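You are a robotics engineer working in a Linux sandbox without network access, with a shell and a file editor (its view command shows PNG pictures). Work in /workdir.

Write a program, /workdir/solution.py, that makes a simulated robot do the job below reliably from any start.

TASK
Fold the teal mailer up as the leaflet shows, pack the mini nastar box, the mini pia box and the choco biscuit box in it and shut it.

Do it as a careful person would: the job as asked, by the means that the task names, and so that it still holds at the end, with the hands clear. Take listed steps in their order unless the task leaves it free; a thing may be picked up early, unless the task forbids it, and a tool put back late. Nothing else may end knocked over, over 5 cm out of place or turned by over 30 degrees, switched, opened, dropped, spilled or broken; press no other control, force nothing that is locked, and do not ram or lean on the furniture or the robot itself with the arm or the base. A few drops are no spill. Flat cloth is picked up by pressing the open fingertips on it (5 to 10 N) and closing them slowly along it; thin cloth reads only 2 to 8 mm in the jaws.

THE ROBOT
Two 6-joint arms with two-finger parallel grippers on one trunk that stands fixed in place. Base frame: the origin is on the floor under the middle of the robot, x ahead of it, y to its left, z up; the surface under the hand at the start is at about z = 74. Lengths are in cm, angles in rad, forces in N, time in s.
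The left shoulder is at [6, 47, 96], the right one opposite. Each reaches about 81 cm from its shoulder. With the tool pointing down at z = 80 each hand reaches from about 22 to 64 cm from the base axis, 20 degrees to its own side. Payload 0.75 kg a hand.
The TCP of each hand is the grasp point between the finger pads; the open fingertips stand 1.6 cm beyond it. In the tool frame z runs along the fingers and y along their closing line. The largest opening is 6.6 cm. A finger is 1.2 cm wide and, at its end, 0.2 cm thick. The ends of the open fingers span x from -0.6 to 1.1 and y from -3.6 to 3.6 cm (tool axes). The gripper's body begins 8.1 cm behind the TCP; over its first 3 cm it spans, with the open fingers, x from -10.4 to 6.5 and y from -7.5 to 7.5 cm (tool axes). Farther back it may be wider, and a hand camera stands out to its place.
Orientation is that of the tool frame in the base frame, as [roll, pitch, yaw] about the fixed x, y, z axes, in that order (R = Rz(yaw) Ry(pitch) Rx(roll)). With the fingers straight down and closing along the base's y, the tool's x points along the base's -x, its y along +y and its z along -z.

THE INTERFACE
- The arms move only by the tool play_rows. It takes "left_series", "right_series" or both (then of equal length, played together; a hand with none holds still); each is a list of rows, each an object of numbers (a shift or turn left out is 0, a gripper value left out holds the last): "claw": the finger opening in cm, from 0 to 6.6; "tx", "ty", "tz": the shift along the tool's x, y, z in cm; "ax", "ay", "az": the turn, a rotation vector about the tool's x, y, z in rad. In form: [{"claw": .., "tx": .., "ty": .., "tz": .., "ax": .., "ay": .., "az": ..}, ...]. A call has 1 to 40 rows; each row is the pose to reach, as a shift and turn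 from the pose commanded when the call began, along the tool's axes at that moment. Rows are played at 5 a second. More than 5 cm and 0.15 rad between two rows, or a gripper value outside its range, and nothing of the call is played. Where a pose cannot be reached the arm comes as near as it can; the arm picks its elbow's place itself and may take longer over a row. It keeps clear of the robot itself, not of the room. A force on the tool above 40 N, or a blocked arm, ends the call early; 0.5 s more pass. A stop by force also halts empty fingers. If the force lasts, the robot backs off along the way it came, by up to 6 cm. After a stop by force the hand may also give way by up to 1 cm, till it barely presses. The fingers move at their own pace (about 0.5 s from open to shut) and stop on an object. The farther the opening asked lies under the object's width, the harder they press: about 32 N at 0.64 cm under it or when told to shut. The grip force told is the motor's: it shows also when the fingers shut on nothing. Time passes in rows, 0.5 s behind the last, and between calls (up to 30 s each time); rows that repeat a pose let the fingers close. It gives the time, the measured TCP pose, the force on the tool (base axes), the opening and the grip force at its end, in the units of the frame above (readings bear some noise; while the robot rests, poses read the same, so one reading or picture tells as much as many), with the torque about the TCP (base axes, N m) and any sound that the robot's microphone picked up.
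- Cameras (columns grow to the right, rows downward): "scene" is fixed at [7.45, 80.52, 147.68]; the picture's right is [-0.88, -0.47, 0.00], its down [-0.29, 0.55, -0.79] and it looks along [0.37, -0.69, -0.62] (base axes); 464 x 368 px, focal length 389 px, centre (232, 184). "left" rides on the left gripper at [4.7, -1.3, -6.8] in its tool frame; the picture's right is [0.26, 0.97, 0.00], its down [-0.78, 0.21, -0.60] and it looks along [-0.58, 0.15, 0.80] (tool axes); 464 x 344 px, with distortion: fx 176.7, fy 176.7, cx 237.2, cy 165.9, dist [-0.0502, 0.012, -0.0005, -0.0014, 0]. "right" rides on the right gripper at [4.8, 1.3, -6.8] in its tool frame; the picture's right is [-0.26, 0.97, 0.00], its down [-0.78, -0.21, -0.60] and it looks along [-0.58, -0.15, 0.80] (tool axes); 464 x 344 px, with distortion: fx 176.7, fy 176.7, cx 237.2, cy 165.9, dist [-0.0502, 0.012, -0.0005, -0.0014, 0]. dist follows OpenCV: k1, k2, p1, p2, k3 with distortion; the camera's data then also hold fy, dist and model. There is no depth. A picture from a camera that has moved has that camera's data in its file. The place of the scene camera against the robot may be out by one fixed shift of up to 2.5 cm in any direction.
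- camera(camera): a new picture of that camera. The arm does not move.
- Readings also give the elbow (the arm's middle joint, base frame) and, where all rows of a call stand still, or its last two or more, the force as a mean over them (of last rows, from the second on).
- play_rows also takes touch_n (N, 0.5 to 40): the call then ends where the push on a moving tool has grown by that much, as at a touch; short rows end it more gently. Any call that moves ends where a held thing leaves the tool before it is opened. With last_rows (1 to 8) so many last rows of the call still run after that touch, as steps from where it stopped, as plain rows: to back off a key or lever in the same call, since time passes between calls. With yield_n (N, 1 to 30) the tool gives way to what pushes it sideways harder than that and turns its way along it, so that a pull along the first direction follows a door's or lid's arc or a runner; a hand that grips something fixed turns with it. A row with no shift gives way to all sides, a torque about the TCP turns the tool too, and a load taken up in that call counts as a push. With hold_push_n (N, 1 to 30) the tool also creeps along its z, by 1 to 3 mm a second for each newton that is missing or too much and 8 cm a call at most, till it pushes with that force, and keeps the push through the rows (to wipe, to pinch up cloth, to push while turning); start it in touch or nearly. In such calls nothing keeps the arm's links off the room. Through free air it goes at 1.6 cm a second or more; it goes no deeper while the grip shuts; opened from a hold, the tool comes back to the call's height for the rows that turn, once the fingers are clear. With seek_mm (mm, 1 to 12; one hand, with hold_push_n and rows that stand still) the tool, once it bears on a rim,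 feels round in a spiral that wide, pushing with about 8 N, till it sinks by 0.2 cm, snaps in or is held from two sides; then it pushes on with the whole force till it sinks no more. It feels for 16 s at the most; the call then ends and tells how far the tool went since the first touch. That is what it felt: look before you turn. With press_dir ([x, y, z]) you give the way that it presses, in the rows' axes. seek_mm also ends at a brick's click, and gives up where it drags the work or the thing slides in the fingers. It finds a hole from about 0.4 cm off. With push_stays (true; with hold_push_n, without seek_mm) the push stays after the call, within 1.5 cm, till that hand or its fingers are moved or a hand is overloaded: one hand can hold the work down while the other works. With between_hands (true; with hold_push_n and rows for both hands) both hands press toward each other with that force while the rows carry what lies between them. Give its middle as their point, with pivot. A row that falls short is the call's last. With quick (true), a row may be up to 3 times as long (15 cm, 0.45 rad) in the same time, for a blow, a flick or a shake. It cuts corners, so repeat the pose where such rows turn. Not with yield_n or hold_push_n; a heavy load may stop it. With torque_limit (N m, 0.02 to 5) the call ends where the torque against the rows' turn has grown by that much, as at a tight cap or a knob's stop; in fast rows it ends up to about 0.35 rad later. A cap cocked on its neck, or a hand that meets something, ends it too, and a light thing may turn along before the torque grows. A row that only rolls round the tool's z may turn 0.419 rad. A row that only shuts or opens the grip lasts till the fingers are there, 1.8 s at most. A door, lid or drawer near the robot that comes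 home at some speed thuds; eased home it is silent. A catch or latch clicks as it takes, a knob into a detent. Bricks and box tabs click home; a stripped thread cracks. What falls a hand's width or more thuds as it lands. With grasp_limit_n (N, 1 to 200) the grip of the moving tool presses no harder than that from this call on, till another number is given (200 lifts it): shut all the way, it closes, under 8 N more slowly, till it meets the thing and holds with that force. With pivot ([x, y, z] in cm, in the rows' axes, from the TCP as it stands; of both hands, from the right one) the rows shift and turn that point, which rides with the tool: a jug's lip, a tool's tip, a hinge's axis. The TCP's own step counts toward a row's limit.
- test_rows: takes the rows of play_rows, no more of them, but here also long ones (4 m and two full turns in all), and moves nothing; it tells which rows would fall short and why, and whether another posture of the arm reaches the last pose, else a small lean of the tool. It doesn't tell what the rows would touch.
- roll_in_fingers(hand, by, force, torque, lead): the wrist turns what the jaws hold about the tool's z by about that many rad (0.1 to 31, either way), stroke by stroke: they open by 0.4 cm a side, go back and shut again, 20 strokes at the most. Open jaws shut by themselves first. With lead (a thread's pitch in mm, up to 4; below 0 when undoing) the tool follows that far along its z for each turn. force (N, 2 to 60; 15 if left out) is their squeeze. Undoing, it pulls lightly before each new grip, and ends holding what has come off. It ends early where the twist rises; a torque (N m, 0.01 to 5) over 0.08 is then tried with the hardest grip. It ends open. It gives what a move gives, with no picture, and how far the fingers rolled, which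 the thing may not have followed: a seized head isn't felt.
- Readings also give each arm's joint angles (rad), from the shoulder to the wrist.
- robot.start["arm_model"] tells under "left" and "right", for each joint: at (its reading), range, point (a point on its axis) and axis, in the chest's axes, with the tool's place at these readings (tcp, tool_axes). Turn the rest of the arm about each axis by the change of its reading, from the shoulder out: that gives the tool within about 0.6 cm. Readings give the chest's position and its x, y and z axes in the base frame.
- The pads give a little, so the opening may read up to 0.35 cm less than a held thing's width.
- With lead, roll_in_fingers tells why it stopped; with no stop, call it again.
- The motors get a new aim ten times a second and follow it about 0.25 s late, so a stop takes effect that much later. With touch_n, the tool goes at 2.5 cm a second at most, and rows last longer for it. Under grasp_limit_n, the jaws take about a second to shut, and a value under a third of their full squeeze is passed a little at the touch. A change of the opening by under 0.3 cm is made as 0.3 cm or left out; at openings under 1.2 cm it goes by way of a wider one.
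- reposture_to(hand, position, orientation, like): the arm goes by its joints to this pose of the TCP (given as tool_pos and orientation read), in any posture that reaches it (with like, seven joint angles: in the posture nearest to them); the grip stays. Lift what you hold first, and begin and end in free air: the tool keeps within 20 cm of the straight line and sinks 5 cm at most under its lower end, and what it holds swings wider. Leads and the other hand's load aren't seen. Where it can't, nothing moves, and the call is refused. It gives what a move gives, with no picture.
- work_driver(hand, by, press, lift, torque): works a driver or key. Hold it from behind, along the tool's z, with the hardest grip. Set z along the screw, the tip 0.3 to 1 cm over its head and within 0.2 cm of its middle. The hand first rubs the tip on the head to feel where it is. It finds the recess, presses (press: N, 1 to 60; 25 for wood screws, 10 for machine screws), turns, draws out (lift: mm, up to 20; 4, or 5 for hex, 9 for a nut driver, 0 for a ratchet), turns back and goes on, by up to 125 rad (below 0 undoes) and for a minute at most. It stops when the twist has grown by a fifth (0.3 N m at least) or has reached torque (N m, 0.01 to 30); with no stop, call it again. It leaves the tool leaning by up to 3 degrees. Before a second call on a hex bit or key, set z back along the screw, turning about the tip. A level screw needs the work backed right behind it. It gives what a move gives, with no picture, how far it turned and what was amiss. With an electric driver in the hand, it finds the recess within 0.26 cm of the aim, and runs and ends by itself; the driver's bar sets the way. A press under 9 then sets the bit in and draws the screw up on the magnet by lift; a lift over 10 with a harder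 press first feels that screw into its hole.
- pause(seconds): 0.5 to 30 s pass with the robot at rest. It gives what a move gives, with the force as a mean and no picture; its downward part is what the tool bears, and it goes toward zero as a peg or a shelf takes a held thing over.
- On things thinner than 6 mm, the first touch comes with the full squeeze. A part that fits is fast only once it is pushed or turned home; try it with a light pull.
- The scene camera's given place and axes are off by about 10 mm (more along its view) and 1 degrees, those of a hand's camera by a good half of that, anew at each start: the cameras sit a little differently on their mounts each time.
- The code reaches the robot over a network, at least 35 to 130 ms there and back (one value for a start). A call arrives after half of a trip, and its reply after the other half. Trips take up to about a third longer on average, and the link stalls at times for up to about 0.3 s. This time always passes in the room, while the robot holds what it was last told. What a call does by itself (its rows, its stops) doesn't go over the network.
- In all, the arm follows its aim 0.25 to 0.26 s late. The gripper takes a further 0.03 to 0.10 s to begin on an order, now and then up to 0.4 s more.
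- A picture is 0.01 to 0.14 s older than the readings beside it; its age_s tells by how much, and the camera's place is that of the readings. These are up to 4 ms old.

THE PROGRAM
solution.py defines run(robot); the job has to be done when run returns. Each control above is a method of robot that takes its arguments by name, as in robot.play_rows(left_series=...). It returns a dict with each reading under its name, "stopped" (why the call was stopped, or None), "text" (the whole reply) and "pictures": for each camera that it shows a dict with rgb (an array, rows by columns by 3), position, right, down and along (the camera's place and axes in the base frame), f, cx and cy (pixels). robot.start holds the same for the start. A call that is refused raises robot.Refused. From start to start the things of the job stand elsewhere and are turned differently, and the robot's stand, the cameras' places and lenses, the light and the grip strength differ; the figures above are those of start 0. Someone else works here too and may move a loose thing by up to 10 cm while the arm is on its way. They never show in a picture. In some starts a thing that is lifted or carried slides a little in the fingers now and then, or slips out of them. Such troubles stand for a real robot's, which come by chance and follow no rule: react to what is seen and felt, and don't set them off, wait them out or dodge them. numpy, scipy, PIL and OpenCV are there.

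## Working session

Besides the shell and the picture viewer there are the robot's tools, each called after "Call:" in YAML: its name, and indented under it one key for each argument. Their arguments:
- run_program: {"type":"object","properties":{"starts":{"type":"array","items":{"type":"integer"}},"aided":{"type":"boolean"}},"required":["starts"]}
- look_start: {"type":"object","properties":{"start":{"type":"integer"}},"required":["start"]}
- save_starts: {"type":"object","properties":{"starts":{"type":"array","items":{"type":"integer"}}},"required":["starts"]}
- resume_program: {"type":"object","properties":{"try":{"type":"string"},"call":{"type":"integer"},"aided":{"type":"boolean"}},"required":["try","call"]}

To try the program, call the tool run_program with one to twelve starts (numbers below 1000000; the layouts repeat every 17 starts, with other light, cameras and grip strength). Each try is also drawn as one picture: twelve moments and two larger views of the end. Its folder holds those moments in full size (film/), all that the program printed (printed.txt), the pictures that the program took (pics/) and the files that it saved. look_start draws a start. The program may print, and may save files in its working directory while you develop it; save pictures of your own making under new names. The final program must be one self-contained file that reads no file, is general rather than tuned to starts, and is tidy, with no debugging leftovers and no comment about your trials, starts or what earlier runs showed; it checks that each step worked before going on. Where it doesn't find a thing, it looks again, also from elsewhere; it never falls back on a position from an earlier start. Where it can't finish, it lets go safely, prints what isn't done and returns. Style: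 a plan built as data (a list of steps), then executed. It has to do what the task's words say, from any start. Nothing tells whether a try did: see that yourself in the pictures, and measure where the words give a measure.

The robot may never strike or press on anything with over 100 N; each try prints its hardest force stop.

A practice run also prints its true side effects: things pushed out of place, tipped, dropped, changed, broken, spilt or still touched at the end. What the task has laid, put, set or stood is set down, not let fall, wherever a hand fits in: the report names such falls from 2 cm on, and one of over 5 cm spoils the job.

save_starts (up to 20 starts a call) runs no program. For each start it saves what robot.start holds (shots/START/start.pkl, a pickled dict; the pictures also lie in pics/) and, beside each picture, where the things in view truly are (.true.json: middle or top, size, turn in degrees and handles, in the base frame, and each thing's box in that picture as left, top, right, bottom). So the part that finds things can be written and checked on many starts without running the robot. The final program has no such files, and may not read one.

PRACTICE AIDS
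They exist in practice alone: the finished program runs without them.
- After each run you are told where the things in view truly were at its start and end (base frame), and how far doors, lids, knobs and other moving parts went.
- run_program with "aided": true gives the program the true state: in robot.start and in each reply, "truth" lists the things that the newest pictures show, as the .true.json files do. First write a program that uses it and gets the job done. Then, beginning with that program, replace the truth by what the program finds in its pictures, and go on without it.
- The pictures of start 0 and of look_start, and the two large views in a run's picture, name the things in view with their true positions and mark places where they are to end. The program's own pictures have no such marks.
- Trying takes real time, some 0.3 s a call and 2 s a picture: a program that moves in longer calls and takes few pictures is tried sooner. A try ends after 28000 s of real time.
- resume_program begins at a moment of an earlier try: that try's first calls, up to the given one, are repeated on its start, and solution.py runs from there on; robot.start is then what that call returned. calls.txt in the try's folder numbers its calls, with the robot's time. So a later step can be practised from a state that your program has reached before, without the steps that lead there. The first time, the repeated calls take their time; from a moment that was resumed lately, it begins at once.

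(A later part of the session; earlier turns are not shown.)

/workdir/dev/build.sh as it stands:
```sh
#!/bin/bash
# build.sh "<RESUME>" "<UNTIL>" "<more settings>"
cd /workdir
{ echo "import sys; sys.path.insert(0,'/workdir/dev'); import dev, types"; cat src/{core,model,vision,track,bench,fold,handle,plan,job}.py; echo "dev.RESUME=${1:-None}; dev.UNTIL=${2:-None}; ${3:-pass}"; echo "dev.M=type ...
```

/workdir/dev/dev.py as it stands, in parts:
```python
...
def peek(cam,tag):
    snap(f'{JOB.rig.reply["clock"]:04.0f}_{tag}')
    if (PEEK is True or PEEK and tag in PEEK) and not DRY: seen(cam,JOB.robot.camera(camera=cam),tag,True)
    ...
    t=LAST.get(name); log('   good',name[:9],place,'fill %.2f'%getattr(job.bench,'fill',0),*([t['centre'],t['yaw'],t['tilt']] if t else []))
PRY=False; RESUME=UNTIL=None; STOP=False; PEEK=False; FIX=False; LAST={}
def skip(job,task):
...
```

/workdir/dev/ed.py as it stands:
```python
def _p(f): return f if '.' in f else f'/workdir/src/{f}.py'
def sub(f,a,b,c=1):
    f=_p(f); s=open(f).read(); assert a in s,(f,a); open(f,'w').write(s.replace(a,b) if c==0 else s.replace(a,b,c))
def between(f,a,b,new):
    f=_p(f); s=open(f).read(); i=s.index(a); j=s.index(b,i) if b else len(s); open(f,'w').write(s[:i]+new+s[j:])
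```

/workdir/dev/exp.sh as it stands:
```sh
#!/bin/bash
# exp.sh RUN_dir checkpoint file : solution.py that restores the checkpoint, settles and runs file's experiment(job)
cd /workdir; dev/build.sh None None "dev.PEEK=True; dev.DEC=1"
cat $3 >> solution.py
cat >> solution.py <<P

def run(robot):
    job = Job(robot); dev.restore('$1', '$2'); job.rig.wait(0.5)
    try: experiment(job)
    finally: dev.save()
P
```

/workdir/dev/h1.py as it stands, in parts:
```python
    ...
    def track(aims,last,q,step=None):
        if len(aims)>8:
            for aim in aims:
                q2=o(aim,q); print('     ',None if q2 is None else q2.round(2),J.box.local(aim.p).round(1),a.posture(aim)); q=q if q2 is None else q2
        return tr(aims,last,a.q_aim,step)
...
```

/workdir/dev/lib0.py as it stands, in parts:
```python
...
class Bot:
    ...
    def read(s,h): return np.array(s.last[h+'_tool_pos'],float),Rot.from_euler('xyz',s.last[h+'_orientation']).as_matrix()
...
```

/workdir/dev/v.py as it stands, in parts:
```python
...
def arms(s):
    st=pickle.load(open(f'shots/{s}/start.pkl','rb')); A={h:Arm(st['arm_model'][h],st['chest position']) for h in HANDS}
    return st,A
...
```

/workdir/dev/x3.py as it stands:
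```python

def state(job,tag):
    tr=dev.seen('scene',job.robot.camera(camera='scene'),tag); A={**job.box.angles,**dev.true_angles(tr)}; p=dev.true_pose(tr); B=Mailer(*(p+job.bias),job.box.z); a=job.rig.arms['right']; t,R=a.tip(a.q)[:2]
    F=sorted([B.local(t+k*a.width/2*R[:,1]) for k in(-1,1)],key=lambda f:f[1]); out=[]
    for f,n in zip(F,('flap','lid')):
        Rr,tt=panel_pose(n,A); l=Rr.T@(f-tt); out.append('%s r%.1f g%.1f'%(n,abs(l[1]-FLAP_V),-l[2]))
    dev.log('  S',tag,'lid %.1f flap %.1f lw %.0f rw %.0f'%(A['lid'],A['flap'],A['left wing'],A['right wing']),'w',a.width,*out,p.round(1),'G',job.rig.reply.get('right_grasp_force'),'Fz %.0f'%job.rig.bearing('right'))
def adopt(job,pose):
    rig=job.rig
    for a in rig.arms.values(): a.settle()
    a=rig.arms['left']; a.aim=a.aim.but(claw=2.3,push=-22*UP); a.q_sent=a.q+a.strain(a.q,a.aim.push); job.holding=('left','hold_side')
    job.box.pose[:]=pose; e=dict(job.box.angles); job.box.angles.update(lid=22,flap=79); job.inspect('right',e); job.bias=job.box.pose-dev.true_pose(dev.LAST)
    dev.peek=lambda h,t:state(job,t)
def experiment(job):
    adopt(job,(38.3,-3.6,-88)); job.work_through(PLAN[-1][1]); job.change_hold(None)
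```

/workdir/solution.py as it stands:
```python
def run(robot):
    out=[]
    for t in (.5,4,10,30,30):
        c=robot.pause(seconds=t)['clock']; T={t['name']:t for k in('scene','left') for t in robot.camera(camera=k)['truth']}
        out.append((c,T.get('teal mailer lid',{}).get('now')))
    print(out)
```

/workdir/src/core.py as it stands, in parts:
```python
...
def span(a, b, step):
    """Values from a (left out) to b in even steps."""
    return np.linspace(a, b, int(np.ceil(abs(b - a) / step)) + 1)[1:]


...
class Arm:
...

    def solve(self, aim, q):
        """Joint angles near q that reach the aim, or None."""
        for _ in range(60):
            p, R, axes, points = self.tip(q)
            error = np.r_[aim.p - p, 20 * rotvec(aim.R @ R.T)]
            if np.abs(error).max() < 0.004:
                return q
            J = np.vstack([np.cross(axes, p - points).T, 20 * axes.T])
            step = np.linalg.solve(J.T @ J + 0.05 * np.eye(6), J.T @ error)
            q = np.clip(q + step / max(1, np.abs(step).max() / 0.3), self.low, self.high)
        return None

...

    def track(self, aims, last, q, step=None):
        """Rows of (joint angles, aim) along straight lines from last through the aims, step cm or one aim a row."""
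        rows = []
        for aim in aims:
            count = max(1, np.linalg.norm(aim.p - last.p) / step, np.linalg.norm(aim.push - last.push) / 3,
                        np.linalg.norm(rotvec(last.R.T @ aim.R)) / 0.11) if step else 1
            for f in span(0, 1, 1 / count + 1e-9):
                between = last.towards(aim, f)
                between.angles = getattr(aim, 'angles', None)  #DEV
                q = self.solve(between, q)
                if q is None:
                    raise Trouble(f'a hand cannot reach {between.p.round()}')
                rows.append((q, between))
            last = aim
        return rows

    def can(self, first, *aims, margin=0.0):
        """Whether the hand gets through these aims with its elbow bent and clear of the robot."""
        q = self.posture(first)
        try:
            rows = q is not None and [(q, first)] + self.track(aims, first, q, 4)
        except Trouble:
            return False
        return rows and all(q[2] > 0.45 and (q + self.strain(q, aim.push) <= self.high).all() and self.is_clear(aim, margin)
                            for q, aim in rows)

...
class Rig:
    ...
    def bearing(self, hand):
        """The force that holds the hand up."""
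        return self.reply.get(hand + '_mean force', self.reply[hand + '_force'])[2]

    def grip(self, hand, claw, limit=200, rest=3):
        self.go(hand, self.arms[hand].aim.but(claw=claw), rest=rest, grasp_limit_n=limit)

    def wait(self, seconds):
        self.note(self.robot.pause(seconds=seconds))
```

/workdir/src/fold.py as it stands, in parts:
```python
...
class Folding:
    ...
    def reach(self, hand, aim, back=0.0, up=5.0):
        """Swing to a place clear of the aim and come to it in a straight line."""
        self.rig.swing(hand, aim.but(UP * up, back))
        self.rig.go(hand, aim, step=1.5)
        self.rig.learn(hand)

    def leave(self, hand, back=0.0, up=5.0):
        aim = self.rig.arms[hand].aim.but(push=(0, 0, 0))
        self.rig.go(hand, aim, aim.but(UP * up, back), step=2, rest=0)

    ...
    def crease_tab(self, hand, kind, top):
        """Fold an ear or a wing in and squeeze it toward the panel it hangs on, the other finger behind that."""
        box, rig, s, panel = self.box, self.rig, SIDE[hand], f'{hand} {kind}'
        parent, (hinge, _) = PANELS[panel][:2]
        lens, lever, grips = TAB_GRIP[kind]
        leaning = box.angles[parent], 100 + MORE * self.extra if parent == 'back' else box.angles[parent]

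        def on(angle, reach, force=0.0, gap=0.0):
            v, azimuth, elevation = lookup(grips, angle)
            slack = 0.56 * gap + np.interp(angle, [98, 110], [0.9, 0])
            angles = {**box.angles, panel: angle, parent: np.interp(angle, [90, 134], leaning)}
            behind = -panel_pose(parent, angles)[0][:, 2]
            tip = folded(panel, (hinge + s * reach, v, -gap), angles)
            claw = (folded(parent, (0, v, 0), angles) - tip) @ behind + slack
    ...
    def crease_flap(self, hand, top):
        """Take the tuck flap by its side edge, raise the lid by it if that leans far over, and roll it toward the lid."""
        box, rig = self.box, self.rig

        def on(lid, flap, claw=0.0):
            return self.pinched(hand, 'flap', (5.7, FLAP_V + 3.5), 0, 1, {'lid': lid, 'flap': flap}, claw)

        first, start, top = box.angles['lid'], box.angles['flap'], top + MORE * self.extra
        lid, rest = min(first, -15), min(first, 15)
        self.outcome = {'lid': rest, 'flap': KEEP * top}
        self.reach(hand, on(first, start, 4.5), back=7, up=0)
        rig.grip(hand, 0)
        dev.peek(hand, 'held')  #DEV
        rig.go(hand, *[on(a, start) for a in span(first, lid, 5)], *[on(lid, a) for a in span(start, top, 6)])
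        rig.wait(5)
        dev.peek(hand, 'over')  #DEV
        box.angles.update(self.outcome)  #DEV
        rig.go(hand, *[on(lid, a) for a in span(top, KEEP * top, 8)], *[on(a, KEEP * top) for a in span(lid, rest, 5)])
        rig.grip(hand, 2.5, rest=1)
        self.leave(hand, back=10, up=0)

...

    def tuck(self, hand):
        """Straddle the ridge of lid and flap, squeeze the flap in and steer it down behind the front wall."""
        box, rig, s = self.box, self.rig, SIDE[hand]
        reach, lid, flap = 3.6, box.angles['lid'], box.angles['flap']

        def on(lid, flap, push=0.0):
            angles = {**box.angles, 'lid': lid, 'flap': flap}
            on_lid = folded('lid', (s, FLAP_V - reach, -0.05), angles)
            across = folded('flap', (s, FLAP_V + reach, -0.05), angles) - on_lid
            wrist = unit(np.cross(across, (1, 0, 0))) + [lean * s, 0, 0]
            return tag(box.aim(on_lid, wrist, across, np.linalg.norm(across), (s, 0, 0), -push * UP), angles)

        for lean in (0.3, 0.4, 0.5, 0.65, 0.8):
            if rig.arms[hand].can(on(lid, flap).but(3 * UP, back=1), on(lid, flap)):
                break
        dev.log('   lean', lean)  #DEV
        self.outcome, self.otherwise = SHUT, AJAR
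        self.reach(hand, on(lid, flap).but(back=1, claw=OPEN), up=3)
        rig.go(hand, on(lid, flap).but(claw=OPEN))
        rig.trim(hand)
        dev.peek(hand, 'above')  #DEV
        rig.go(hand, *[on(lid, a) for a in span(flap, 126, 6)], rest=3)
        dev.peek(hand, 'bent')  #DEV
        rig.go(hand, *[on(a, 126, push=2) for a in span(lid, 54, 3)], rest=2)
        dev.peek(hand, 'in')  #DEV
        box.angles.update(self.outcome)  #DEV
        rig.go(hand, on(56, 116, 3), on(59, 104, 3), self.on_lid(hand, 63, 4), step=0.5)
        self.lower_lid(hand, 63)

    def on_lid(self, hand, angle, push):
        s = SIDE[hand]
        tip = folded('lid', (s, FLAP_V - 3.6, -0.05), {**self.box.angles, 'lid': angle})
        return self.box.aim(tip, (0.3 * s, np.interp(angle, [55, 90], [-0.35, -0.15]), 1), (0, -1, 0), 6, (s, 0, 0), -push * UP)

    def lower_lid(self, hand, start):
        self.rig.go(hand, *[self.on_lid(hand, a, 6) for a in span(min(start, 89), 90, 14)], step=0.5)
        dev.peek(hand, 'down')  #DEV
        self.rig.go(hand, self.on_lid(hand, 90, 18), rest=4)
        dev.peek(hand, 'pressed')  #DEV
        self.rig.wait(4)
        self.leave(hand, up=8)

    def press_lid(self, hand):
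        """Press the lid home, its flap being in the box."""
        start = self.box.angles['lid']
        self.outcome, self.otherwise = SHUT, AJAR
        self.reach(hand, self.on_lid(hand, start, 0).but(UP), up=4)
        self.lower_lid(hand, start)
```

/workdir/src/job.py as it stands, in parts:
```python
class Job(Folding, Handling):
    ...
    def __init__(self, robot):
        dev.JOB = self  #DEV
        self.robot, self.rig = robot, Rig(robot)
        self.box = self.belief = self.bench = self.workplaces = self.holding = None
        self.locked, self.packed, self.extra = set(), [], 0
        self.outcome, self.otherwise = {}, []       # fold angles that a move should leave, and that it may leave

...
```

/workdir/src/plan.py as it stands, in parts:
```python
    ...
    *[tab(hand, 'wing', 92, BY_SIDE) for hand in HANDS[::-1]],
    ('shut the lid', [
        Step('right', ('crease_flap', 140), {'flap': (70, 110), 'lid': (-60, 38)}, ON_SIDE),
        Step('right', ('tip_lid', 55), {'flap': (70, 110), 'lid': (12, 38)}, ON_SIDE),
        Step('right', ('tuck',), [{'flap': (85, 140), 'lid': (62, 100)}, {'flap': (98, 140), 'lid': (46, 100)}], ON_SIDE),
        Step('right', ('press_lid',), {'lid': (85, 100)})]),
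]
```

Call:
resume_program:
  try: "078_start114"
  call: 719
  aided: true

```text
start 114: the program ran to its end; ended at 1596 s after 15 calls; force stops 0; side effects: none; picture: runs/086_start114/film.png
truly, at the start (base frame, cm): teal mailer middle [25.3, -4.9, 74.1], turned -96.0 degrees; mini nastar box middle [22.8, 33.2, 74.8], turned 78.0 degrees; teal mailer inside top [25.7, -4.9, 74.3], turned -96.0 degrees; mini pia box middle [33.4, -32.1, 74.8], turned 169.0 degrees; choco biscuit box middle [50.4, -26.5, 74.8], turned -123.0 degrees; teal mailer left back ear middle [34.9, 4.8, 74.1], turned to 0.0 degrees (shut 90.0, open 0.0); teal mailer right lid wing middle [40.9, -17.0, 74.1], turned to 0.0 degrees (shut 90.0, open 0.0); teal mailer left lid wing middle [43.2, 3.6, 74.1], turned to 0.0 degrees (shut 90.0, open 0.0); teal mailer left outer wall middle [26.7, 7.6, 74.1], turned to -0.0 degrees (shut 90.0, open 0.0); teal mailer back wall middle [33.9, -5.8, 74.1], turned to -0.0 degrees (shut 90.0, open 0.0); teal mailer left wall top middle [27.2, 11.5, 74.1], turned to 0.0 degrees (shut 90.0, open 0.0); teal mailer right back ear middle [32.5, -16.4, 74.1], turned to 0.0 degrees (shut 90.0, open 0.0); teal mailer lid middle [42.2, -6.8, 74.1], turned to -0.0 degrees (shut 90.0, open 0.0); teal mailer left inner wall middle [27.6, 15.4, 74.1], turned to 0.0 degrees (shut 90.0, open 0.0); teal mailer right inner wall middle [23.1, -25.1, 74.1], turned to 0.0 degrees (shut 90.0, open 0.0); teal mailer right wall top middle [23.5, -21.2, 74.1], turned to 0.0 degrees (shut 90.0, open 0.0)
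truly, at the end (base frame, cm): teal mailer right wall top middle [38.6, -10.9, 81.4], turned to 93.4 degrees (shut 90.0, open 0.0); teal mailer left wall top middle [37.5, 6.1, 81.4], turned to 94.1 degrees (shut 90.0, open 0.0); teal mailer right outer wall middle [38.7, -11.3, 77.8], turned to 89.6 degrees (shut 90.0, open 0.0); teal mailer left outer wall middle [37.5, 6.4, 77.8], turned to 89.7 degrees (shut 90.0, open 0.0); teal mailer right inner wall middle [38.6, -10.5, 77.8], turned to 86.0 degrees (shut 90.0, open 0.0); teal mailer right lid wing middle [38.8, -9.8, 78.6], turned to 97.1 degrees (shut 90.0, open 0.0); teal mailer left inner wall middle [37.5, 5.7, 77.8], turned to 85.3 degrees (shut 90.0, open 0.0); teal mailer left lid wing middle [37.8, 5.1, 78.6], turned to 94.2 degrees (shut 90.0, open 0.0); teal mailer lid middle [38.1, -2.4, 81.3], turned to 91.2 degrees (shut 90.0, open 0.0); teal mailer tuck flap middle [33.4, -2.7, 77.8], turned to 88.5 degrees (shut 90.0, open 0.0); teal mailer front wall middle [33.1, -2.8, 77.8], turned to 89.3 degrees (shut 90.0, open 0.0); teal mailer back wall middle [42.9, -2.1, 77.8], turned to 91.0 degrees (shut 90.0, open 0.0); leaflet middle [68.1, 34.2, 87.3], turned -71.0 degrees
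truly, parts that move: teal mailer left back ear turns from 90 (shut) to 0 (open) degrees: 0 at the start, 0 to 0 on the way, 0 at the end; teal mailer right lid wing turns from 90 (shut) to 0 (open) degrees: 0 at the start, 0 to 97.1 on the way, 97.1 at the end; teal mailer left lid wing turns from 90 (shut) to 0 (open) degrees: 0 at the start, 0 to 94.2 on the way, 94.2 at the end; teal mailer left outer wall turns from 90 (shut) to 0 (open) degrees: -0 at the start, -0 to 89.7 on the way, 89.7 at the end; teal mailer back wall turns from 90 (shut) to 0 (open) degrees: -0 at the start, -0 to 91 on the way, 91 at the end; teal mailer left wall top turns from 90 (shut) to 0 (open) degrees: 0 at the start, 0 to 94.1 on the way, 94.1 at the end; teal mailer right back ear turns from 90 (shut) to 0 (open) degrees: 0 at the start, 0 to 0 on the way, 0 at the end; teal mailer lid turns from 90 (shut) to 0 (open) degrees: -0 at the start, -0 to 91.2 on the way, 91.2 at the end
[(1517.9, 91.2), (1522.8, 91.2), (1533.7, 91.2), (1564.6, 91.2), (1595.4, 91.2)]
```

```bash
cd /workdir && python3 - <<'E'
exec(open('dev/ed.py').read())
sub('core','''    def solve(self, aim, q):
        """Joint angles near q that reach the aim, or None."""
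''','''    def solve(self, aim, q, spare=0.0):
        """Joint angles near q that reach the aim, or None. The tool's roll may fall short by spare."""
        more = np.array([0, 0, 0, 0, 0, spare])
''')
sub('core','''                return q
            J =''','''                return np.clip(q, self.low, self.high)
            J =''')
sub('core','/ 0.3), self.low, self.high)','/ 0.3), self.low - more, self.high + more)')
sub('core','def track(self, aims, last, q, step=None):','def track(self, aims, last, q, step=None, spare=0.3):')
sub('core','q = self.solve(between, q)','q = self.solve(between, q, spare)')
sub('core','self.track(aims, first, q, 4)','self.track(aims, first, q, 4, spare=0)')
sub('fold',"100 + MORE * self.extra if parent","100 if parent")
between('fold',"        first, start, top = box.angles['lid'], box.angles['flap'], top","        rig.grip(hand, 2.5",'''        first, start, top = box.angles['lid'], box.angles['flap'], top + MORE * self.extra
        lid, rest, kept = min(first, -15), min(first, 15), max(KEEP * top, min(start, 80))
        self.reach(hand, on(first, start, 4.5), back=7, up=0)
        self.outcome = {'lid': rest, 'flap': kept + 1}
        rig.grip(hand, 0)
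        dev.peek(hand, 'held')  #DEV
        rig.go(hand, *[on(a, start) for a in span(first, lid, 5)], *[on(lid, a) for a in span(start, top, 6)])
        rig.wait(5)
        dev.peek(hand, 'over')  #DEV
        box.angles.update(self.outcome)  #DEV
        rig.go(hand, *[on(lid, a) for a in span(top, kept, 8)], *[on(a, kept) for a in span(lid, rest, 5)])
''')
sub('fold','''        self.outcome, self.otherwise = SHUT, AJAR
        self.reach(hand, on(lid, flap).but(back=1, claw=OPEN), up=3)
''','''        self.reach(hand, on(lid, flap).but(back=1, claw=OPEN), up=3)
        self.outcome, self.otherwise = SHUT, AJAR
''')
sub('fold','''        rig.go(hand, *[on(lid, a) for a in span(flap, 126, 6)], rest=3)''','''        top += MORE * self.extra
        if dev.FAIL and not self.extra: top = dev.FAIL  #DEV
        rig.go(hand, *[on(lid, a) for a in span(flap, top, 6)], rest=3)''')
sub('fold','on(a, 126, push=2)','on(a, top, push=2)')
sub('fold','def tuck(self, hand):','def tuck(self, hand, top):')
between('fold','    def lower_lid(',None,'''    def lower_lid(self, hand, start):
        """Push the lid down from this angle. Returns whether the finger felt it come to rest level with the walls."""
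        rig, arm = self.rig, self.rig.arms[hand]
        rig.go(hand, *[self.on_lid(hand, a, 6) for a in span(min(start, 89), 90, 14)], step=0.5)
        dev.peek(hand, 'down')  #DEV
        rig.go(hand, self.on_lid(hand, 90, 18), rest=4)
        dev.peek(hand, 'pressed')  #DEV
        level = rig.bearing(hand) > 10 and abs(arm.tip(arm.q)[0][2] - arm.aim.p[2]) < 0.8
        rig.wait(4)
        self.leave(hand, up=8)
        return level

    def press_lid(self, hand):
        """Press the lid home, its flap being in the box, and give it time to spring back."""
        start = self.box.angles['lid']
        self.reach(hand, self.on_lid(hand, min(start, 80), 0).but(UP), up=4)
        self.outcome, self.otherwise = SHUT, AJAR
        self.pressed_home = self.lower_lid(hand, start)
        self.rig.wait(10)

    def is_shut(self):
        return self.pressed_home and not self.holding and self.box.angles['lid'] > 85
''')
between('plan',"    ('shut the lid', [",None,'''    ('shut the lid', [
        Step('right', ('crease_flap', 114), {'flap': (55, 110), 'lid': (-60, 38)}, ON_SIDE),
        Step('right', ('tip_lid', 55), {'flap': (55, 110), 'lid': (12, 38)}, ON_SIDE),
        Step('right', ('tuck', 126), [{'flap': (85, 140), 'lid': (62, 100)}, {'flap': (98, 140), 'lid': (46, 100)}], ON_SIDE),
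        Step('right', ('press_lid',), ('is_shut',))]),
]
''')
sub('job',"self.locked, self.packed, self.extra = set(), [], 0","self.locked, self.packed, self.pressed_home, self.extra = set(), [], False, 0")
sub('dev/dev.py','PRY=False;','FAIL=0; PRY=False;')
E
sed -i 's/adopt(job,(38.3,-3.6,-88)); job.work_through/dev.FAIL=106; adopt(job,(38.3,-3.6,-88)); job.work_through/; s/B=Mailer(\*(p+job.bias)/p=job.box.pose if p is None else p; B=Mailer(*(p+job.bias)/' dev/x3.py; dev/exp.sh 079_start106 'shut the lid' dev/x3.py
```

```text
(no output)
```

Call:
resume_program:
  try: "078_start106"
  call: 800
  aided: true

```text
start 106: the program ran to its end; ended at 1779 s after 37 calls; force stops 0; side effects: none; picture: runs/087_start106/film.png
truly, at the start (base frame, cm): teal mailer middle [32.7, 2.6, 74.1], turned -127.0 degrees; mini nastar box middle [36.5, 30.0, 74.8], turned -133.0 degrees; teal mailer inside top [33.0, 2.4, 74.3], turned -127.0 degrees; mini pia box middle [31.4, -29.4, 74.8], turned 34.0 degrees; choco biscuit box middle [49.3, -26.2, 74.8], turned 18.0 degrees; teal mailer right lid wing middle [39.7, -15.9, 74.1], turned to 0.0 degrees (shut 90.0, open 0.0); teal mailer right back ear middle [32.9, -11.0, 74.1], turned to 0.0 degrees (shut 90.0, open 0.0); teal mailer front wall middle [25.9, 7.8, 74.1], turned to -0.0 degrees (shut 90.0, open 0.0); teal mailer left front ear middle [32.5, 16.2, 74.1], turned to -0.0 degrees (shut 90.0, open 0.0); teal mailer right wall top middle [22.7, -10.5, 74.1], turned to 0.0 degrees (shut 90.0, open 0.0); teal mailer right inner wall middle [20.3, -13.6, 74.1], turned to 0.0 degrees (shut 90.0, open 0.0); teal mailer left outer wall middle [40.3, 12.5, 74.1], turned to -0.0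 degrees (shut 90.0, open 0.0); teal mailer right front ear middle [19.5, -0.8, 74.1], turned to -0.0 degrees (shut 90.0, open 0.0); teal mailer lid middle [46.1, -7.7, 74.1], turned to -0.0 degrees (shut 90.0, open 0.0); teal mailer right outer wall middle [25.1, -7.3, 74.1], turned to -0.0 degrees (shut 90.0, open 0.0); teal mailer tuck flap middle [52.5, -12.6, 74.1], turned to -0.0 degrees (shut 90.0, open 0.0)
truly, at the end (base frame, cm): teal mailer middle [38.7, -3.7, 74.1], turned -88.0 degrees; mini pia box middle [38.8, -3.4, 76.7], turned -89.0 degrees; teal mailer left wall top middle [38.4, 4.8, 81.4], turned to 94.2 degrees (shut 90.0, open 0.0); teal mailer right wall top middle [39.0, -12.2, 81.4], turned to 93.6 degrees (shut 90.0, open 0.0); teal mailer left outer wall middle [38.4, 5.2, 77.8], turned to 89.7 degrees (shut 90.0, open 0.0); teal mailer left inner wall middle [38.5, 4.4, 77.8], turned to 85.3 degrees (shut 90.0, open 0.0); teal mailer left lid wing middle [38.8, 3.7, 78.6], turned to 97.7 degrees (shut 90.0, open 0.0); teal mailer right outer wall middle [39.0, -12.5, 77.8], turned to 89.6 degrees (shut 90.0, open 0.0); teal mailer right lid wing middle [39.3, -11.0, 78.6], turned to 97.6 degrees (shut 90.0, open 0.0); teal mailer lid middle [38.8, -3.7, 81.2], turned to 91.5 degrees (shut 90.0, open 0.0); teal mailer tuck flap middle [34.1, -3.9, 77.7], turned to 88.2 degrees (shut 90.0, open 0.0); teal mailer front wall middle [33.8, -3.9, 77.8], turned to 89.3 degrees (shut 90.0, open 0.0); teal mailer back wall middle [43.6, -3.5, 77.8], turned to 91.0 degrees (shut 90.0, open 0.0); leaflet middle [70.9, 20.9, 87.3], turned -79.0 degrees
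truly, parts that move: teal mailer right lid wing turns from 90 (shut) to 0 (open) degrees: 0 at the start, 0 to 97.7 on the way, 97.6 at the end; teal mailer right back ear turns from 90 (shut) to 0 (open) degrees: 0 at the start, 0 to 0 on the way, 0 at the end; teal mailer front wall turns from 90 (shut) to 0 (open) degrees: -0 at the start, -0 to 89.9 on the way, 89.3 at the end; teal mailer left front ear turns from 90 (shut) to 0 (open) degrees: -0 at the start, -0 to -0 on the way, -0 at the end; teal mailer right wall top turns from 90 (shut) to 0 (open) degrees: 0 at the start, 0 to 93.7 on the way, 93.6 at the end; teal mailer right inner wall turns from 90 (shut) to 0 (open) degrees: 0 at the start, 0 to 85.8 on the way, 85.8 at the end; teal mailer left outer wall turns from 90 (shut) to 0 (open) degrees: -0 at the start, -0 to 90.3 on the way, 89.7 at the end; teal mailer right front ear turns from 90 (shut) to 0 (open) degrees: -0 at the start, -0 to -0 on the way, -0 at the end
```

```bash
cd /workdir; grep -E '^(-|  S|  see|   REC|   no fit|[0-9]+ r \[(1.0 -1|0.[89] -3)|.*STOP)' runs/087_start106/log.txt | sed -E 's/  */ /g; s/ !?[lr]w=[0-9]+//g' | cut -c1-120 | head -60
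```

```text
 see 0.95 309 lid=23 flap=78 [ 38.4 -3.5 -88. ] [-0.3 0.1 0.2]
- right tuck 126 
 S above lid 21.5 flap 79.9 lw 98 rw 98 w 6.56 flap r3.8 g0.3 lid r4.0 g0.4 [ 38.6 -3.6 -88.2] G 0.1 Fz -0
 S bent lid 25.9 flap 104.6 lw 98 rw 98 w 4.62 flap r3.1 g0.0 lid r3.6 g0.3 [ 38.6 -3.6 -88.2] G 0.2 Fz 1
 S in lid 51.6 flap 110.8 lw 98 rw 98 w 4.64 flap r3.7 g0.1 lid r3.8 g0.1 [ 38.6 -3.6 -88.2] G 0.8 Fz 2
1724 r [0.8 -3.1 9.5] e 0.51 0.52 -0.24 F 5 -3 3 w 6.01 
1725 r [0.9 -3.9 7.2] e 0.58 0.55 -0.19 F 7 -5 9 w 5.96 
 S down lid 91.5 flap 88.1 lw 98 rw 98 w 5.96 flap r0.4 g1.5 lid r4.3 g0.1 [ 38.6 -3.6 -88.2] G 0.3 Fz 9
1728 r [0.9 -3.9 7.2] e 0.61 0.56 -0.20 F 8 -7 21 w 5.96 
 S pressed lid 91.5 flap 88.1 lw 98 rw 98 w 5.96 flap r0.4 g1.5 lid r4.3 g0.1 [ 38.6 -3.6 -88.2] G 0.1 Fz 21
1735 r [0.9 -3.9 15.2] e 0.70 0.46 -0.31 F 0 -0 -5 w 5.96 
 see 0.75 244 lid=92 flap=88 [ 38.4 -3.5 -88.6]
- right press_lid 
 see 0.76 237 lid=92 flap=88 [ 38.3 -3.9 -87.4] [-0.3 -0.2 0.5] !lid=80 !flap=99
1752 r [0.8 -3.8 13.1] e 0.20 -0.50 -0.66 F 6 -5 0 w 5.96 
1753 r [0.8 -3.8 9.1] e -0.23 -0.31 -0.17 F -2 1 3 w 5.96 
1755 r [0.9 -3.9 7.2] e 0.35 0.34 -0.15 F 5 -4 6 w 5.96 
 S down lid 91.5 flap 88.2 lw 98 rw 98 w 5.96 flap r0.3 g1.8 lid r4.0 g0.2 [ 38.6 -3.8 -87.8] G 0.2 Fz 6
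1757 r [0.9 -3.9 7.2] e 0.41 0.38 -0.24 F 7 -7 21 w 5.94 
 S pressed lid 91.5 flap 88.2 lw 98 rw 98 w 5.94 flap r0.4 g1.8 lid r4.0 g0.1 [ 38.6 -3.8 -87.8] G 0.1 Fz 21
1764 r [0.9 -3.9 15.2] e 0.10 0.46 -0.26 F 0 1 -4 w 5.96 
 see 0.68 252 lid=92 flap=87 [ 38.5 -3.6 -88.8] [-0.2 0.2 -0.7]
```

```bash
cd /workdir && cp -r src bak/src_087 && ls && wc -l src/* && cat dev/dr.sh dev/drall.sh dev/build.sh dev/final.py
```

```text
bak
dev
geo.py
leaf.png
m.png
pics
r.png
rect.py
runs
shots
solution.py
src
start0
   102 src/bench.py
   330 src/core.py
   431 src/fold.py
   346 src/handle.py
   238 src/job.py
   107 src/model.py
    60 src/plan.py
   174 src/track.py
   193 src/vision.py
  1981 total
#!/bin/bash
cd /workdir; python3 dev/dry.py | grep -v -E '^   (width|good|dwell)' | awk '/^- /{h=$0;next}{if(h!=""){print h;h=""};print}' | awk '{k=$0; gsub(/[-0-9.@ ]/,"",k)} k!=p{print} {p=k}' | cut -c1-150
#!/bin/bash
cd /workdir; export OMP_NUM_THREADS=1 OPENBLAS_NUM_THREADS=1
echo ${@:-$(seq 0 16)} | tr ' ' '\n' | xargs -P2 -I{} sh -c 'S={} D=_{} TH=0.3 python3 dev/dry.py > /tmp/dr_{}.txt 2>&1'
for s in ${@:-$(seq 0 16)}; do echo "#$s $(grep -E '^workplace' /tmp/dr_$s.txt | tr -s ' ') carries $(grep -c carry /tmp/dr_$s.txt) drags $(grep -c 'None drag' /tmp/dr_$s.txt) $(grep -E 'TROUBLE|Error|dry time' /tmp/dr_$s.txt| tr '\n' ' ' | cut -c1-120)"; grep CLOSE /tmp/dr_$s.txt | grep -v 'inner:0' | cut -c1-110; done
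#!/bin/bash
# build.sh "<RESUME>" "<UNTIL>" "<more settings>"
cd /workdir
{ echo "import sys; sys.path.insert(0,'/workdir/dev'); import dev, types"; cat src/{core,model,vision,track,bench,fold,handle,plan,job}.py; echo "dev.RESUME=${1:-None}; dev.UNTIL=${2:-None}; ${3:-pass}"; echo "dev.M=types.SimpleNamespace(**globals())"; } > solution.py
"""builds the self-contained solution.py"""
import ast,re,sys
HEAD='''"""Fold the teal mailer up, pack the three small boxes in it and shut it.

PLAN lists the tasks. Each step of a task names a move, the hold of the other hand and a goal; after every move the
cameras measure the mailer's place and folds, and the move is repeated until its goal is reached.
Lengths are in cm, forces in N, and angles other than the joints' in degrees.
"""
'''
s=''.join(open(f'/workdir/src/{n}.py').read() for n in 'core model vision track bench fold handle plan job'.split())
s=''.join(l for l in s.splitlines(True) if '#DEV' not in l)
while True:
    calls=[n for n in ast.walk(ast.parse(s)) if isinstance(n,ast.Call) and getattr(n.func,'id','')=='tag']
    if not calls: break
    n=calls[0]; s=s.replace(ast.get_source_segment(s,n),ast.get_source_segment(s,n.args[0]),1)
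s=HEAD+re.sub(r'\n{4,}','\n\n\n',s)
assert 'dev' not in s
open(sys.argv[1] if len(sys.argv)>1 else '/workdir/solution.py','w').write(s)
T=ast.parse(s); names=[n.name for n in ast.walk(T) if isinstance(n,(ast.FunctionDef,ast.ClassDef))]+[t.id for n in T.body if isinstance(n,ast.Assign) for t in ast.walk(n.targets[0]) if isinstance(t,ast.Name)]+[a.asname or a.name for n in T.body if isinstance(n,(ast.Import,ast.ImportFrom)) for a in n.names]
print('unused',[n for n in set(names) if len(re.findall(r'\b'+n+r'\b',s))<2],'lines',s.count('\n'),'long',sum(len(l)>130 for l in s.split('\n')))
for f in ast.walk(T):
    if isinstance(f,ast.FunctionDef):
        st={n.id for n in ast.walk(f) if isinstance(n,ast.Name) and isinstance(n.ctx,ast.Store)}|{a.arg for a in f.args.args}; ld={n.id for n in ast.walk(f) if isinstance(n,ast.Name) and isinstance(n.ctx,ast.Load)}
        if st-ld-{'_','self'}: print(' ',f.name,st-ld-{'_','self'})
```

```bash
cd /workdir && cat src/job.py src/plan.py
```

```text
class Job(Folding, Handling):
    """Carries the plan out."""

    def __init__(self, robot):
        dev.JOB = self  #DEV
        self.robot, self.rig = robot, Rig(robot)
        self.box = self.belief = self.bench = self.workplaces = self.holding = None
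        self.locked, self.packed, self.pressed_home, self.extra = set(), [], False, 0
        self.outcome, self.otherwise = {}, []       # fold angles that a move should leave, and that it may leave

    # Looking

    def picture(self, camera):
        reply = self.robot.camera(camera=camera)
        dev.seen(camera, reply)  #DEV
        hand = camera if camera in HANDS else None
        return View(reply['pictures'][camera], hand, self.rig.arms.get(hand))

    def tour(self, frame, poses):
        """Pictures of both hands from these poses, and one of the scene camera."""
        views = []
        for hand in HANDS:
            for (u, v, w), *grip in poses:
                aim = frame.side_aim(hand, (SIDE[hand] * u, v, w), *grip, OPEN, centred=True)
                if self.rig.arms[hand].can(aim):
                    self.rig.swing(hand, aim)
                    views.append(self.picture(hand))
                else: dev.log('   skipped', hand, u, v, w)  #DEV
        return views + [self.picture('scene')]

    def survey(self):
        """Find the blank, the goods and the free table, and calibrate arms and cameras on the blank."""
        views = [self.picture(camera) for camera in ('scene', *HANDS)]
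        for hand in HANDS:
            self.retire(hand)
        views += self.tour(MIDDLE, SURVEY)
        evidence = np.mean([view.top_down(view.card, TABLE) for view in views if view.p[2] > TABLE + 20], axis=0)
        self.box = Mailer(*best_place(evidence, BLANK, range(-180, 180, 4), 32)[1:])
        self.belief = Belief(self.rig.arms, self.box)
        used = [self.belief.absorb(view) for view in views]
        dev.report(self, used)  #DEV
        if sum(used) < len(views) / 2:
            raise Trouble('the flat mailer was not found')
        for view in views:
            self.belief.place(view)
        self.bench = Bench(views, self.box)
        self.workplaces = self.choose_workplaces()
        dev.log('   workplace', *self.workplaces, self.bench.places)  #DEV

    def calibrate(self):
        """Look at the blank once more where it is to be folded, and feel its height with both hands."""
        before, views = self.box.pose.copy(), self.tour(self.box, CLOSE_SURVEY)
        for view in views:
            self.belief.absorb(view)
        dev.report(self, [])  #DEV
        self.note_goods(GOODS, views)
        for hand in HANDS:
            self.hold(hand, SIDE[hand] * 11, 0, 0, 9, 89, 0, 3)
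            self.belief.touch(hand, CARD)
            self.leave(hand)
            self.park(hand)
        self.inspect('right')
        if self.has_left(before):
            raise Trouble('the blank has been moved')

    def outlooks(self, hand):
        """Pictures for finding the mailer: from where the hands are, then from above with both hands free."""
        yield from map(self.picture, (hand, 'scene', OTHER[hand]))
        self.recover()
        for hand in HANDS:
            self.retire(hand)
            yield self.picture(hand)
        yield self.picture('scene')
        for hand in HANDS:
            self.park(hand)
            yield self.picture(hand)

    def inspect(self, hand, earlier=None, shift=0.7):
        """See where the mailer lies now, and the angles of the folds that have been worked on since earlier."""
        box, belief = self.box, self.belief
        if dev.DRY: return self.note_locks()  #DEV
        moved = [name for name in HINGED if earlier and box.angles[name] != earlier[name] and name not in self.locked]
        belief.doubt(shift, 3 * shift)
        for name in HINGED:
            raised = any(abs(box.angles[hinge]) > 4 for hinge in lineage(name))
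            belief.loosen(name, 1 if name in self.locked else 3 if raised or name in moved else 0.3)
        views = []
        for view in self.outlooks(hand):
            views.append(view)
            if belief.absorb(view, moved, 0.6) or belief.search(view, moved) or belief.absorb(view, moved):
                break
            dev.log('   no fit', view.hand, belief.debug)  #DEV
        else:
            raise Trouble('the mailer was not found again')
        if moved:
            view = views[0] if len(views) <= 3 else views[-1]
            belief.place(view)
            belief.scan(view, moved, [earlier, *self.otherwise])
            belief.absorb(view)
        self.note_locks()
        dev.report(self)  #DEV

    def note_locks(self):
        """A side wall that stays rolled has locked with its ears; both of them hold the long walls upright."""
        angles = self.box.angles
        for side in HANDS:
            if angles[side + ' outer'] > 78 and angles[side + ' top'] + angles[side + ' inner'] > 158:
                self.locked |= {f'{side} {part}' for part in ('outer', 'top', 'inner', 'front ear', 'back ear')}
        if all(map(self.is_locked, HANDS)):
            self.locked |= {'front', 'back'}
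        angles.update(dict.fromkeys(self.locked, 90))

    # Working

    def park(self, hand):
        """Bring a hand beside the mailer, from where its camera sees all of it."""
        (u, v, w), *grip = PARK
        frame = self.box if self.bench and (self.lies_square(5) or not self.is_flat()) else MIDDLE
        aim = frame.side_aim(hand, (SIDE[hand] * u, v, w), *grip, OPEN, centred=True)
        if self.rig.arms[hand].can(aim):
            self.rig.swing(hand, aim)
        else:
            self.retire(hand)

    def retire(self, hand):
        (u, v, w), *grip = SURVEY[-1]
        self.rig.swing(hand, MIDDLE.side_aim(hand, (SIDE[hand] * u, v, w), *grip, OPEN, centred=True))

    def change_hold(self, wanted):
        """Have the named hand hold the mailer in the named way, or neither."""
        if wanted == self.holding:
            return
        if self.holding:
            hand, self.holding = self.holding[0], None
            self.let_go(hand)
            self.park(hand)
            self.inspect(hand)
        if wanted:
            self.holding = hand, way, *values = wanted
            before = self.box.pose.copy()
            getattr(self, way)(hand, *values)
            if self.rig.bearing(hand) < 8:
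                raise Trouble('the holding hand has missed the mailer')
            self.inspect(OTHER[hand])
            if not self.holding or self.has_left(before):
                raise Trouble('the mailer has got away from the holding hand')

    def has_left(self, pose):
        """Whether the mailer lies well away from this earlier pose."""
        return np.hypot(*(self.box.pose - pose)[:2]) > 2.5 or abs(wrap(self.box.pose[2] - pose[2])) > 12

    def recover(self):
        """After a move that broke off: let go, draw both hands back and park them."""
        holder, self.holding = self.holding and self.holding[0], None
        for hand in sorted(HANDS, key=lambda hand: hand == holder):
            arm = self.rig.arms[hand]
            for move in (lambda: self.rig.go(hand, arm.aim.but(claw=max(arm.width + 1, 3), push=(0, 0, 0)), grasp_limit_n=200),
                         lambda: self.leave(hand, back=6, up=1),
                         lambda: self.leave(hand, up=max(0, TABLE + 14 - arm.aim.p[2])),
                         lambda: self.park(hand)):
                try:
                    move()
                except Trouble as trouble:
                    print(f'While drawing back, {trouble}.')

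    def reached(self, goal):
        if isinstance(goal, list):
            return any(map(self.reached, goal))
        if isinstance(goal, dict):
            return all(low <= self.box.angles[name] <= high for name, (low, high) in goal.items())
        return getattr(self, goal[0])(*goal[1:])

    def attempt(self, step):
        """Make the step's move and look at what has come of it. Returns whether the move ran through."""
        move, *values = step.move
        dev.log('-', step.hand, *step.move, self.extra or '')  #DEV
        self.outcome, self.otherwise, earlier, ran = {}, [], None, True
        try:
            self.change_hold(step.hold and (OTHER[step.hand], *step.hold))
            if step.hand is None:
                getattr(self, move)(*values)
                return True
            earlier = dict(self.box.angles)
            getattr(self, move)(step.hand, *values)
            self.park(step.hand)
        except Trouble as trouble:
            print(f'In the move {move}, {trouble}.')
            dev.log('   RECOVER', trouble)  #DEV
            if isinstance(trouble, Cramped) and step.hand:
                self.workplace[0] += 0.8
            self.recover()
            ran = False
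        if self.bench:
            before = self.box.pose.copy()
            self.box.angles.update(self.outcome)
            self.inspect(step.hand or 'right', earlier, 0.7 if ran else 1.5)
            if self.has_left(before):
                dev.log('   RECOVER second look')  #DEV
                self.recover()
                self.box.angles.update(self.outcome)
                self.inspect(step.hand or 'right', earlier, 1.5)
        return ran

    def work_through(self, steps):
        """Go on from the last step whose goal is reached, until that is the last of them."""
        tries, ran = Counter(), {}
        while True:
            done = [i for i, step in enumerate(steps) if (self.reached(step.goal) if step.goal else ran.get(i))]
            index = max(done, default=-1) + 1
            if index == len(steps):
                return
            if tries[index] == TRIES:
                raise Trouble(f'it did not work in {TRIES} tries')
            self.extra = min(tries[index], 3)
            for slack in (3 - 0.6 * self.extra, 3, 4):
                if steps[index].hand and not self.lies_square(slack) and all(map(self.drag_spots, HANDS)):
                    self.attempt(DRAG)
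            tries[index] += 1
            ran[index] = self.attempt(steps[index])


def run(robot):
    job = Job(robot)
    for index, (task, steps) in enumerate(PLAN):
        if dev.skip(job, task): continue  #DEV
        try:
            job.work_through(steps)
        except Trouble as trouble:
            print(f'Could not {task}: {trouble}. Not done:', '; '.join(task for task, _ in PLAN[index:]))
            dev.log('TROUBLE', trouble)  #DEV
            job.recover()
            break
        except Exception: dev.save(); raise  #DEV
    else:
        print('The mailer is folded, packed and shut.')
    dev.finish(job)  #DEV


# The plan. Poses are (fingertips in the mailer's frame for the right hand, azimuth, elevation, roll).
MIDDLE = Mailer(36, 0, -90)
PARK = ((21, -3, 15), 0, 38, 0)
SURVEY = [((30, 8, 22), 0, 88, 150), ((8, 6, 14), 0, 85, 150), ((10, 2, 10), 0, 45, 90), ((16, -2, 9), 10, 30, 0),
          ((14, 2, 12), 5, 50, -45), ((6, -2, 16), 0, 88, 0), ((22, 6, 22), 0, 88, 0), ((36, -4, 22), 0, 90, 0)]
SEARCH = [SURVEY[-1], ((22, 6, 24), 0, 88, 0), ((40, 10, 22), 0, 88, 40), ((22, -2, 24), 0, 88, 90), ((34, 8, 22), 0, 88, 150)]
CLOSE_SURVEY = [((14, 0, 9), 0, 25, -30), ((10, -3, 9), 0, 82, 0), ((10, 0, 9), 0, 80, 150), ((12, 0, 8), 0, 40, 90), PARK]
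TRIES = 8

# hand: the one that works; move: a method and its values; goal: ranges of fold angles, or a method that tells;
# hold: how the other hand holds the mailer meanwhile.
Step = namedtuple('Step', 'hand move goal hold', defaults=(None, None))
BY_FRONT, BY_SIDE, ON_SIDE = ('pinch_front',), ('pinch_side',), ('hold_side',)
BY_END = ('hold', -14.5, 0.8, 0, 28, 53)
DRAG = Step(None, ('drag',), ('lies_square',))
BRING_BACK = Step(None, ('drag',), ('lies_square', 2))
MAKE_ROOM = Step(None, ('clear_away',), ('has_room',))
PRY_FRONT = Step('right', ('pry', 'front', (2.2, -12.2), (0, -1), (1, 0), 1, {'front': 88}, 3.8), {'front': (35, 110)},
                 ('hold', 0.5, 2.5, 14, 25, 47, 90, OPEN, (0, -5)))


def tab(hand, kind, least, hold):
    return f'fold the {hand} {kind} in', [Step(hand, ('crease_tab', kind, 158), {f'{hand} {kind}': (least, 125)}, hold)]


def side_wall(hand):
    s, outer, top, inner = SIDE[hand], hand + ' outer', hand + ' top', hand + ' inner'
    return f'roll the {hand} side wall over the ears', [
        Step(hand, ('pry', inner, (s * END_U, -2), (s, 0), (0, -1), 1, {top: 14, inner: 46}, 2.2), ('end_is_up', hand), BY_FRONT),
        Step(hand, ('raise_side',), {outer: (38, 100)}, BY_FRONT),
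        Step(hand, ('roll_side',), ('is_locked', hand), BY_FRONT)]


PLAN = [
    ('find the things', [Step(None, ('survey',))]),
    ('make room', [MAKE_ROOM]),
    ('lay the blank square and measure it', [DRAG, Step(None, ('calibrate',))]),
    ('keep the room free', [MAKE_ROOM]),
    ('raise the front wall', [PRY_FRONT]),
    ('stand the back wall up', [
        Step('right', ('pry', 'right back ear', (12.86, 8.6), (1, 0), (0, -1), 1, {'right back ear': 48}, 2.5),
             [{'right back ear': (15, 70)}, {'back': (15, 110)}], ('hold', -3, 8.3, 5, 25, 52, 90, OPEN, (5, 0))),
        Step('right', ('raise_back', 84), {'back': (34, 110), 'right back ear': (-70, 11)},
             ('hold', -4.5, -1.7, 0, 22, 80, 180, 0)),
        Step('right', ('crease_back', 156, -68), {'back': (82, 110)}, BY_END)]),
    ('stand the front wall up', [PRY_FRONT, Step('right', ('swing_front', 151), {'front': (82, 110)}, BY_END)]),
    ('bring the box within easy reach', [BRING_BACK]),
    *[tab(hand, kind, 86, BY_FRONT) for hand in HANDS[::-1] for kind in ('back ear', 'front ear')],
    *[side_wall(hand) for hand in HANDS],
    *[(f'pack the {name}', [BRING_BACK, Step(None, ('pack', name), ('is_packed', name))]) for name in GOODS],
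    ('fold the tuck flap', [Step('right', ('crease_flap', 140), {'flap': (70, 110)}, BY_SIDE)]),
    *[tab(hand, 'wing', 92, BY_SIDE) for hand in HANDS[::-1]],
    ('shut the lid', [
        Step('right', ('crease_flap', 114), {'flap': (55, 110), 'lid': (-60, 38)}, ON_SIDE),
        Step('right', ('tip_lid', 55), {'flap': (55, 110), 'lid': (12, 38)}, ON_SIDE),
        Step('right', ('tuck', 126), [{'flap': (85, 140), 'lid': (62, 100)}, {'flap': (98, 140), 'lid': (46, 100)}], ON_SIDE),
        Step('right', ('press_lid',), ('is_shut',))]),
]
```

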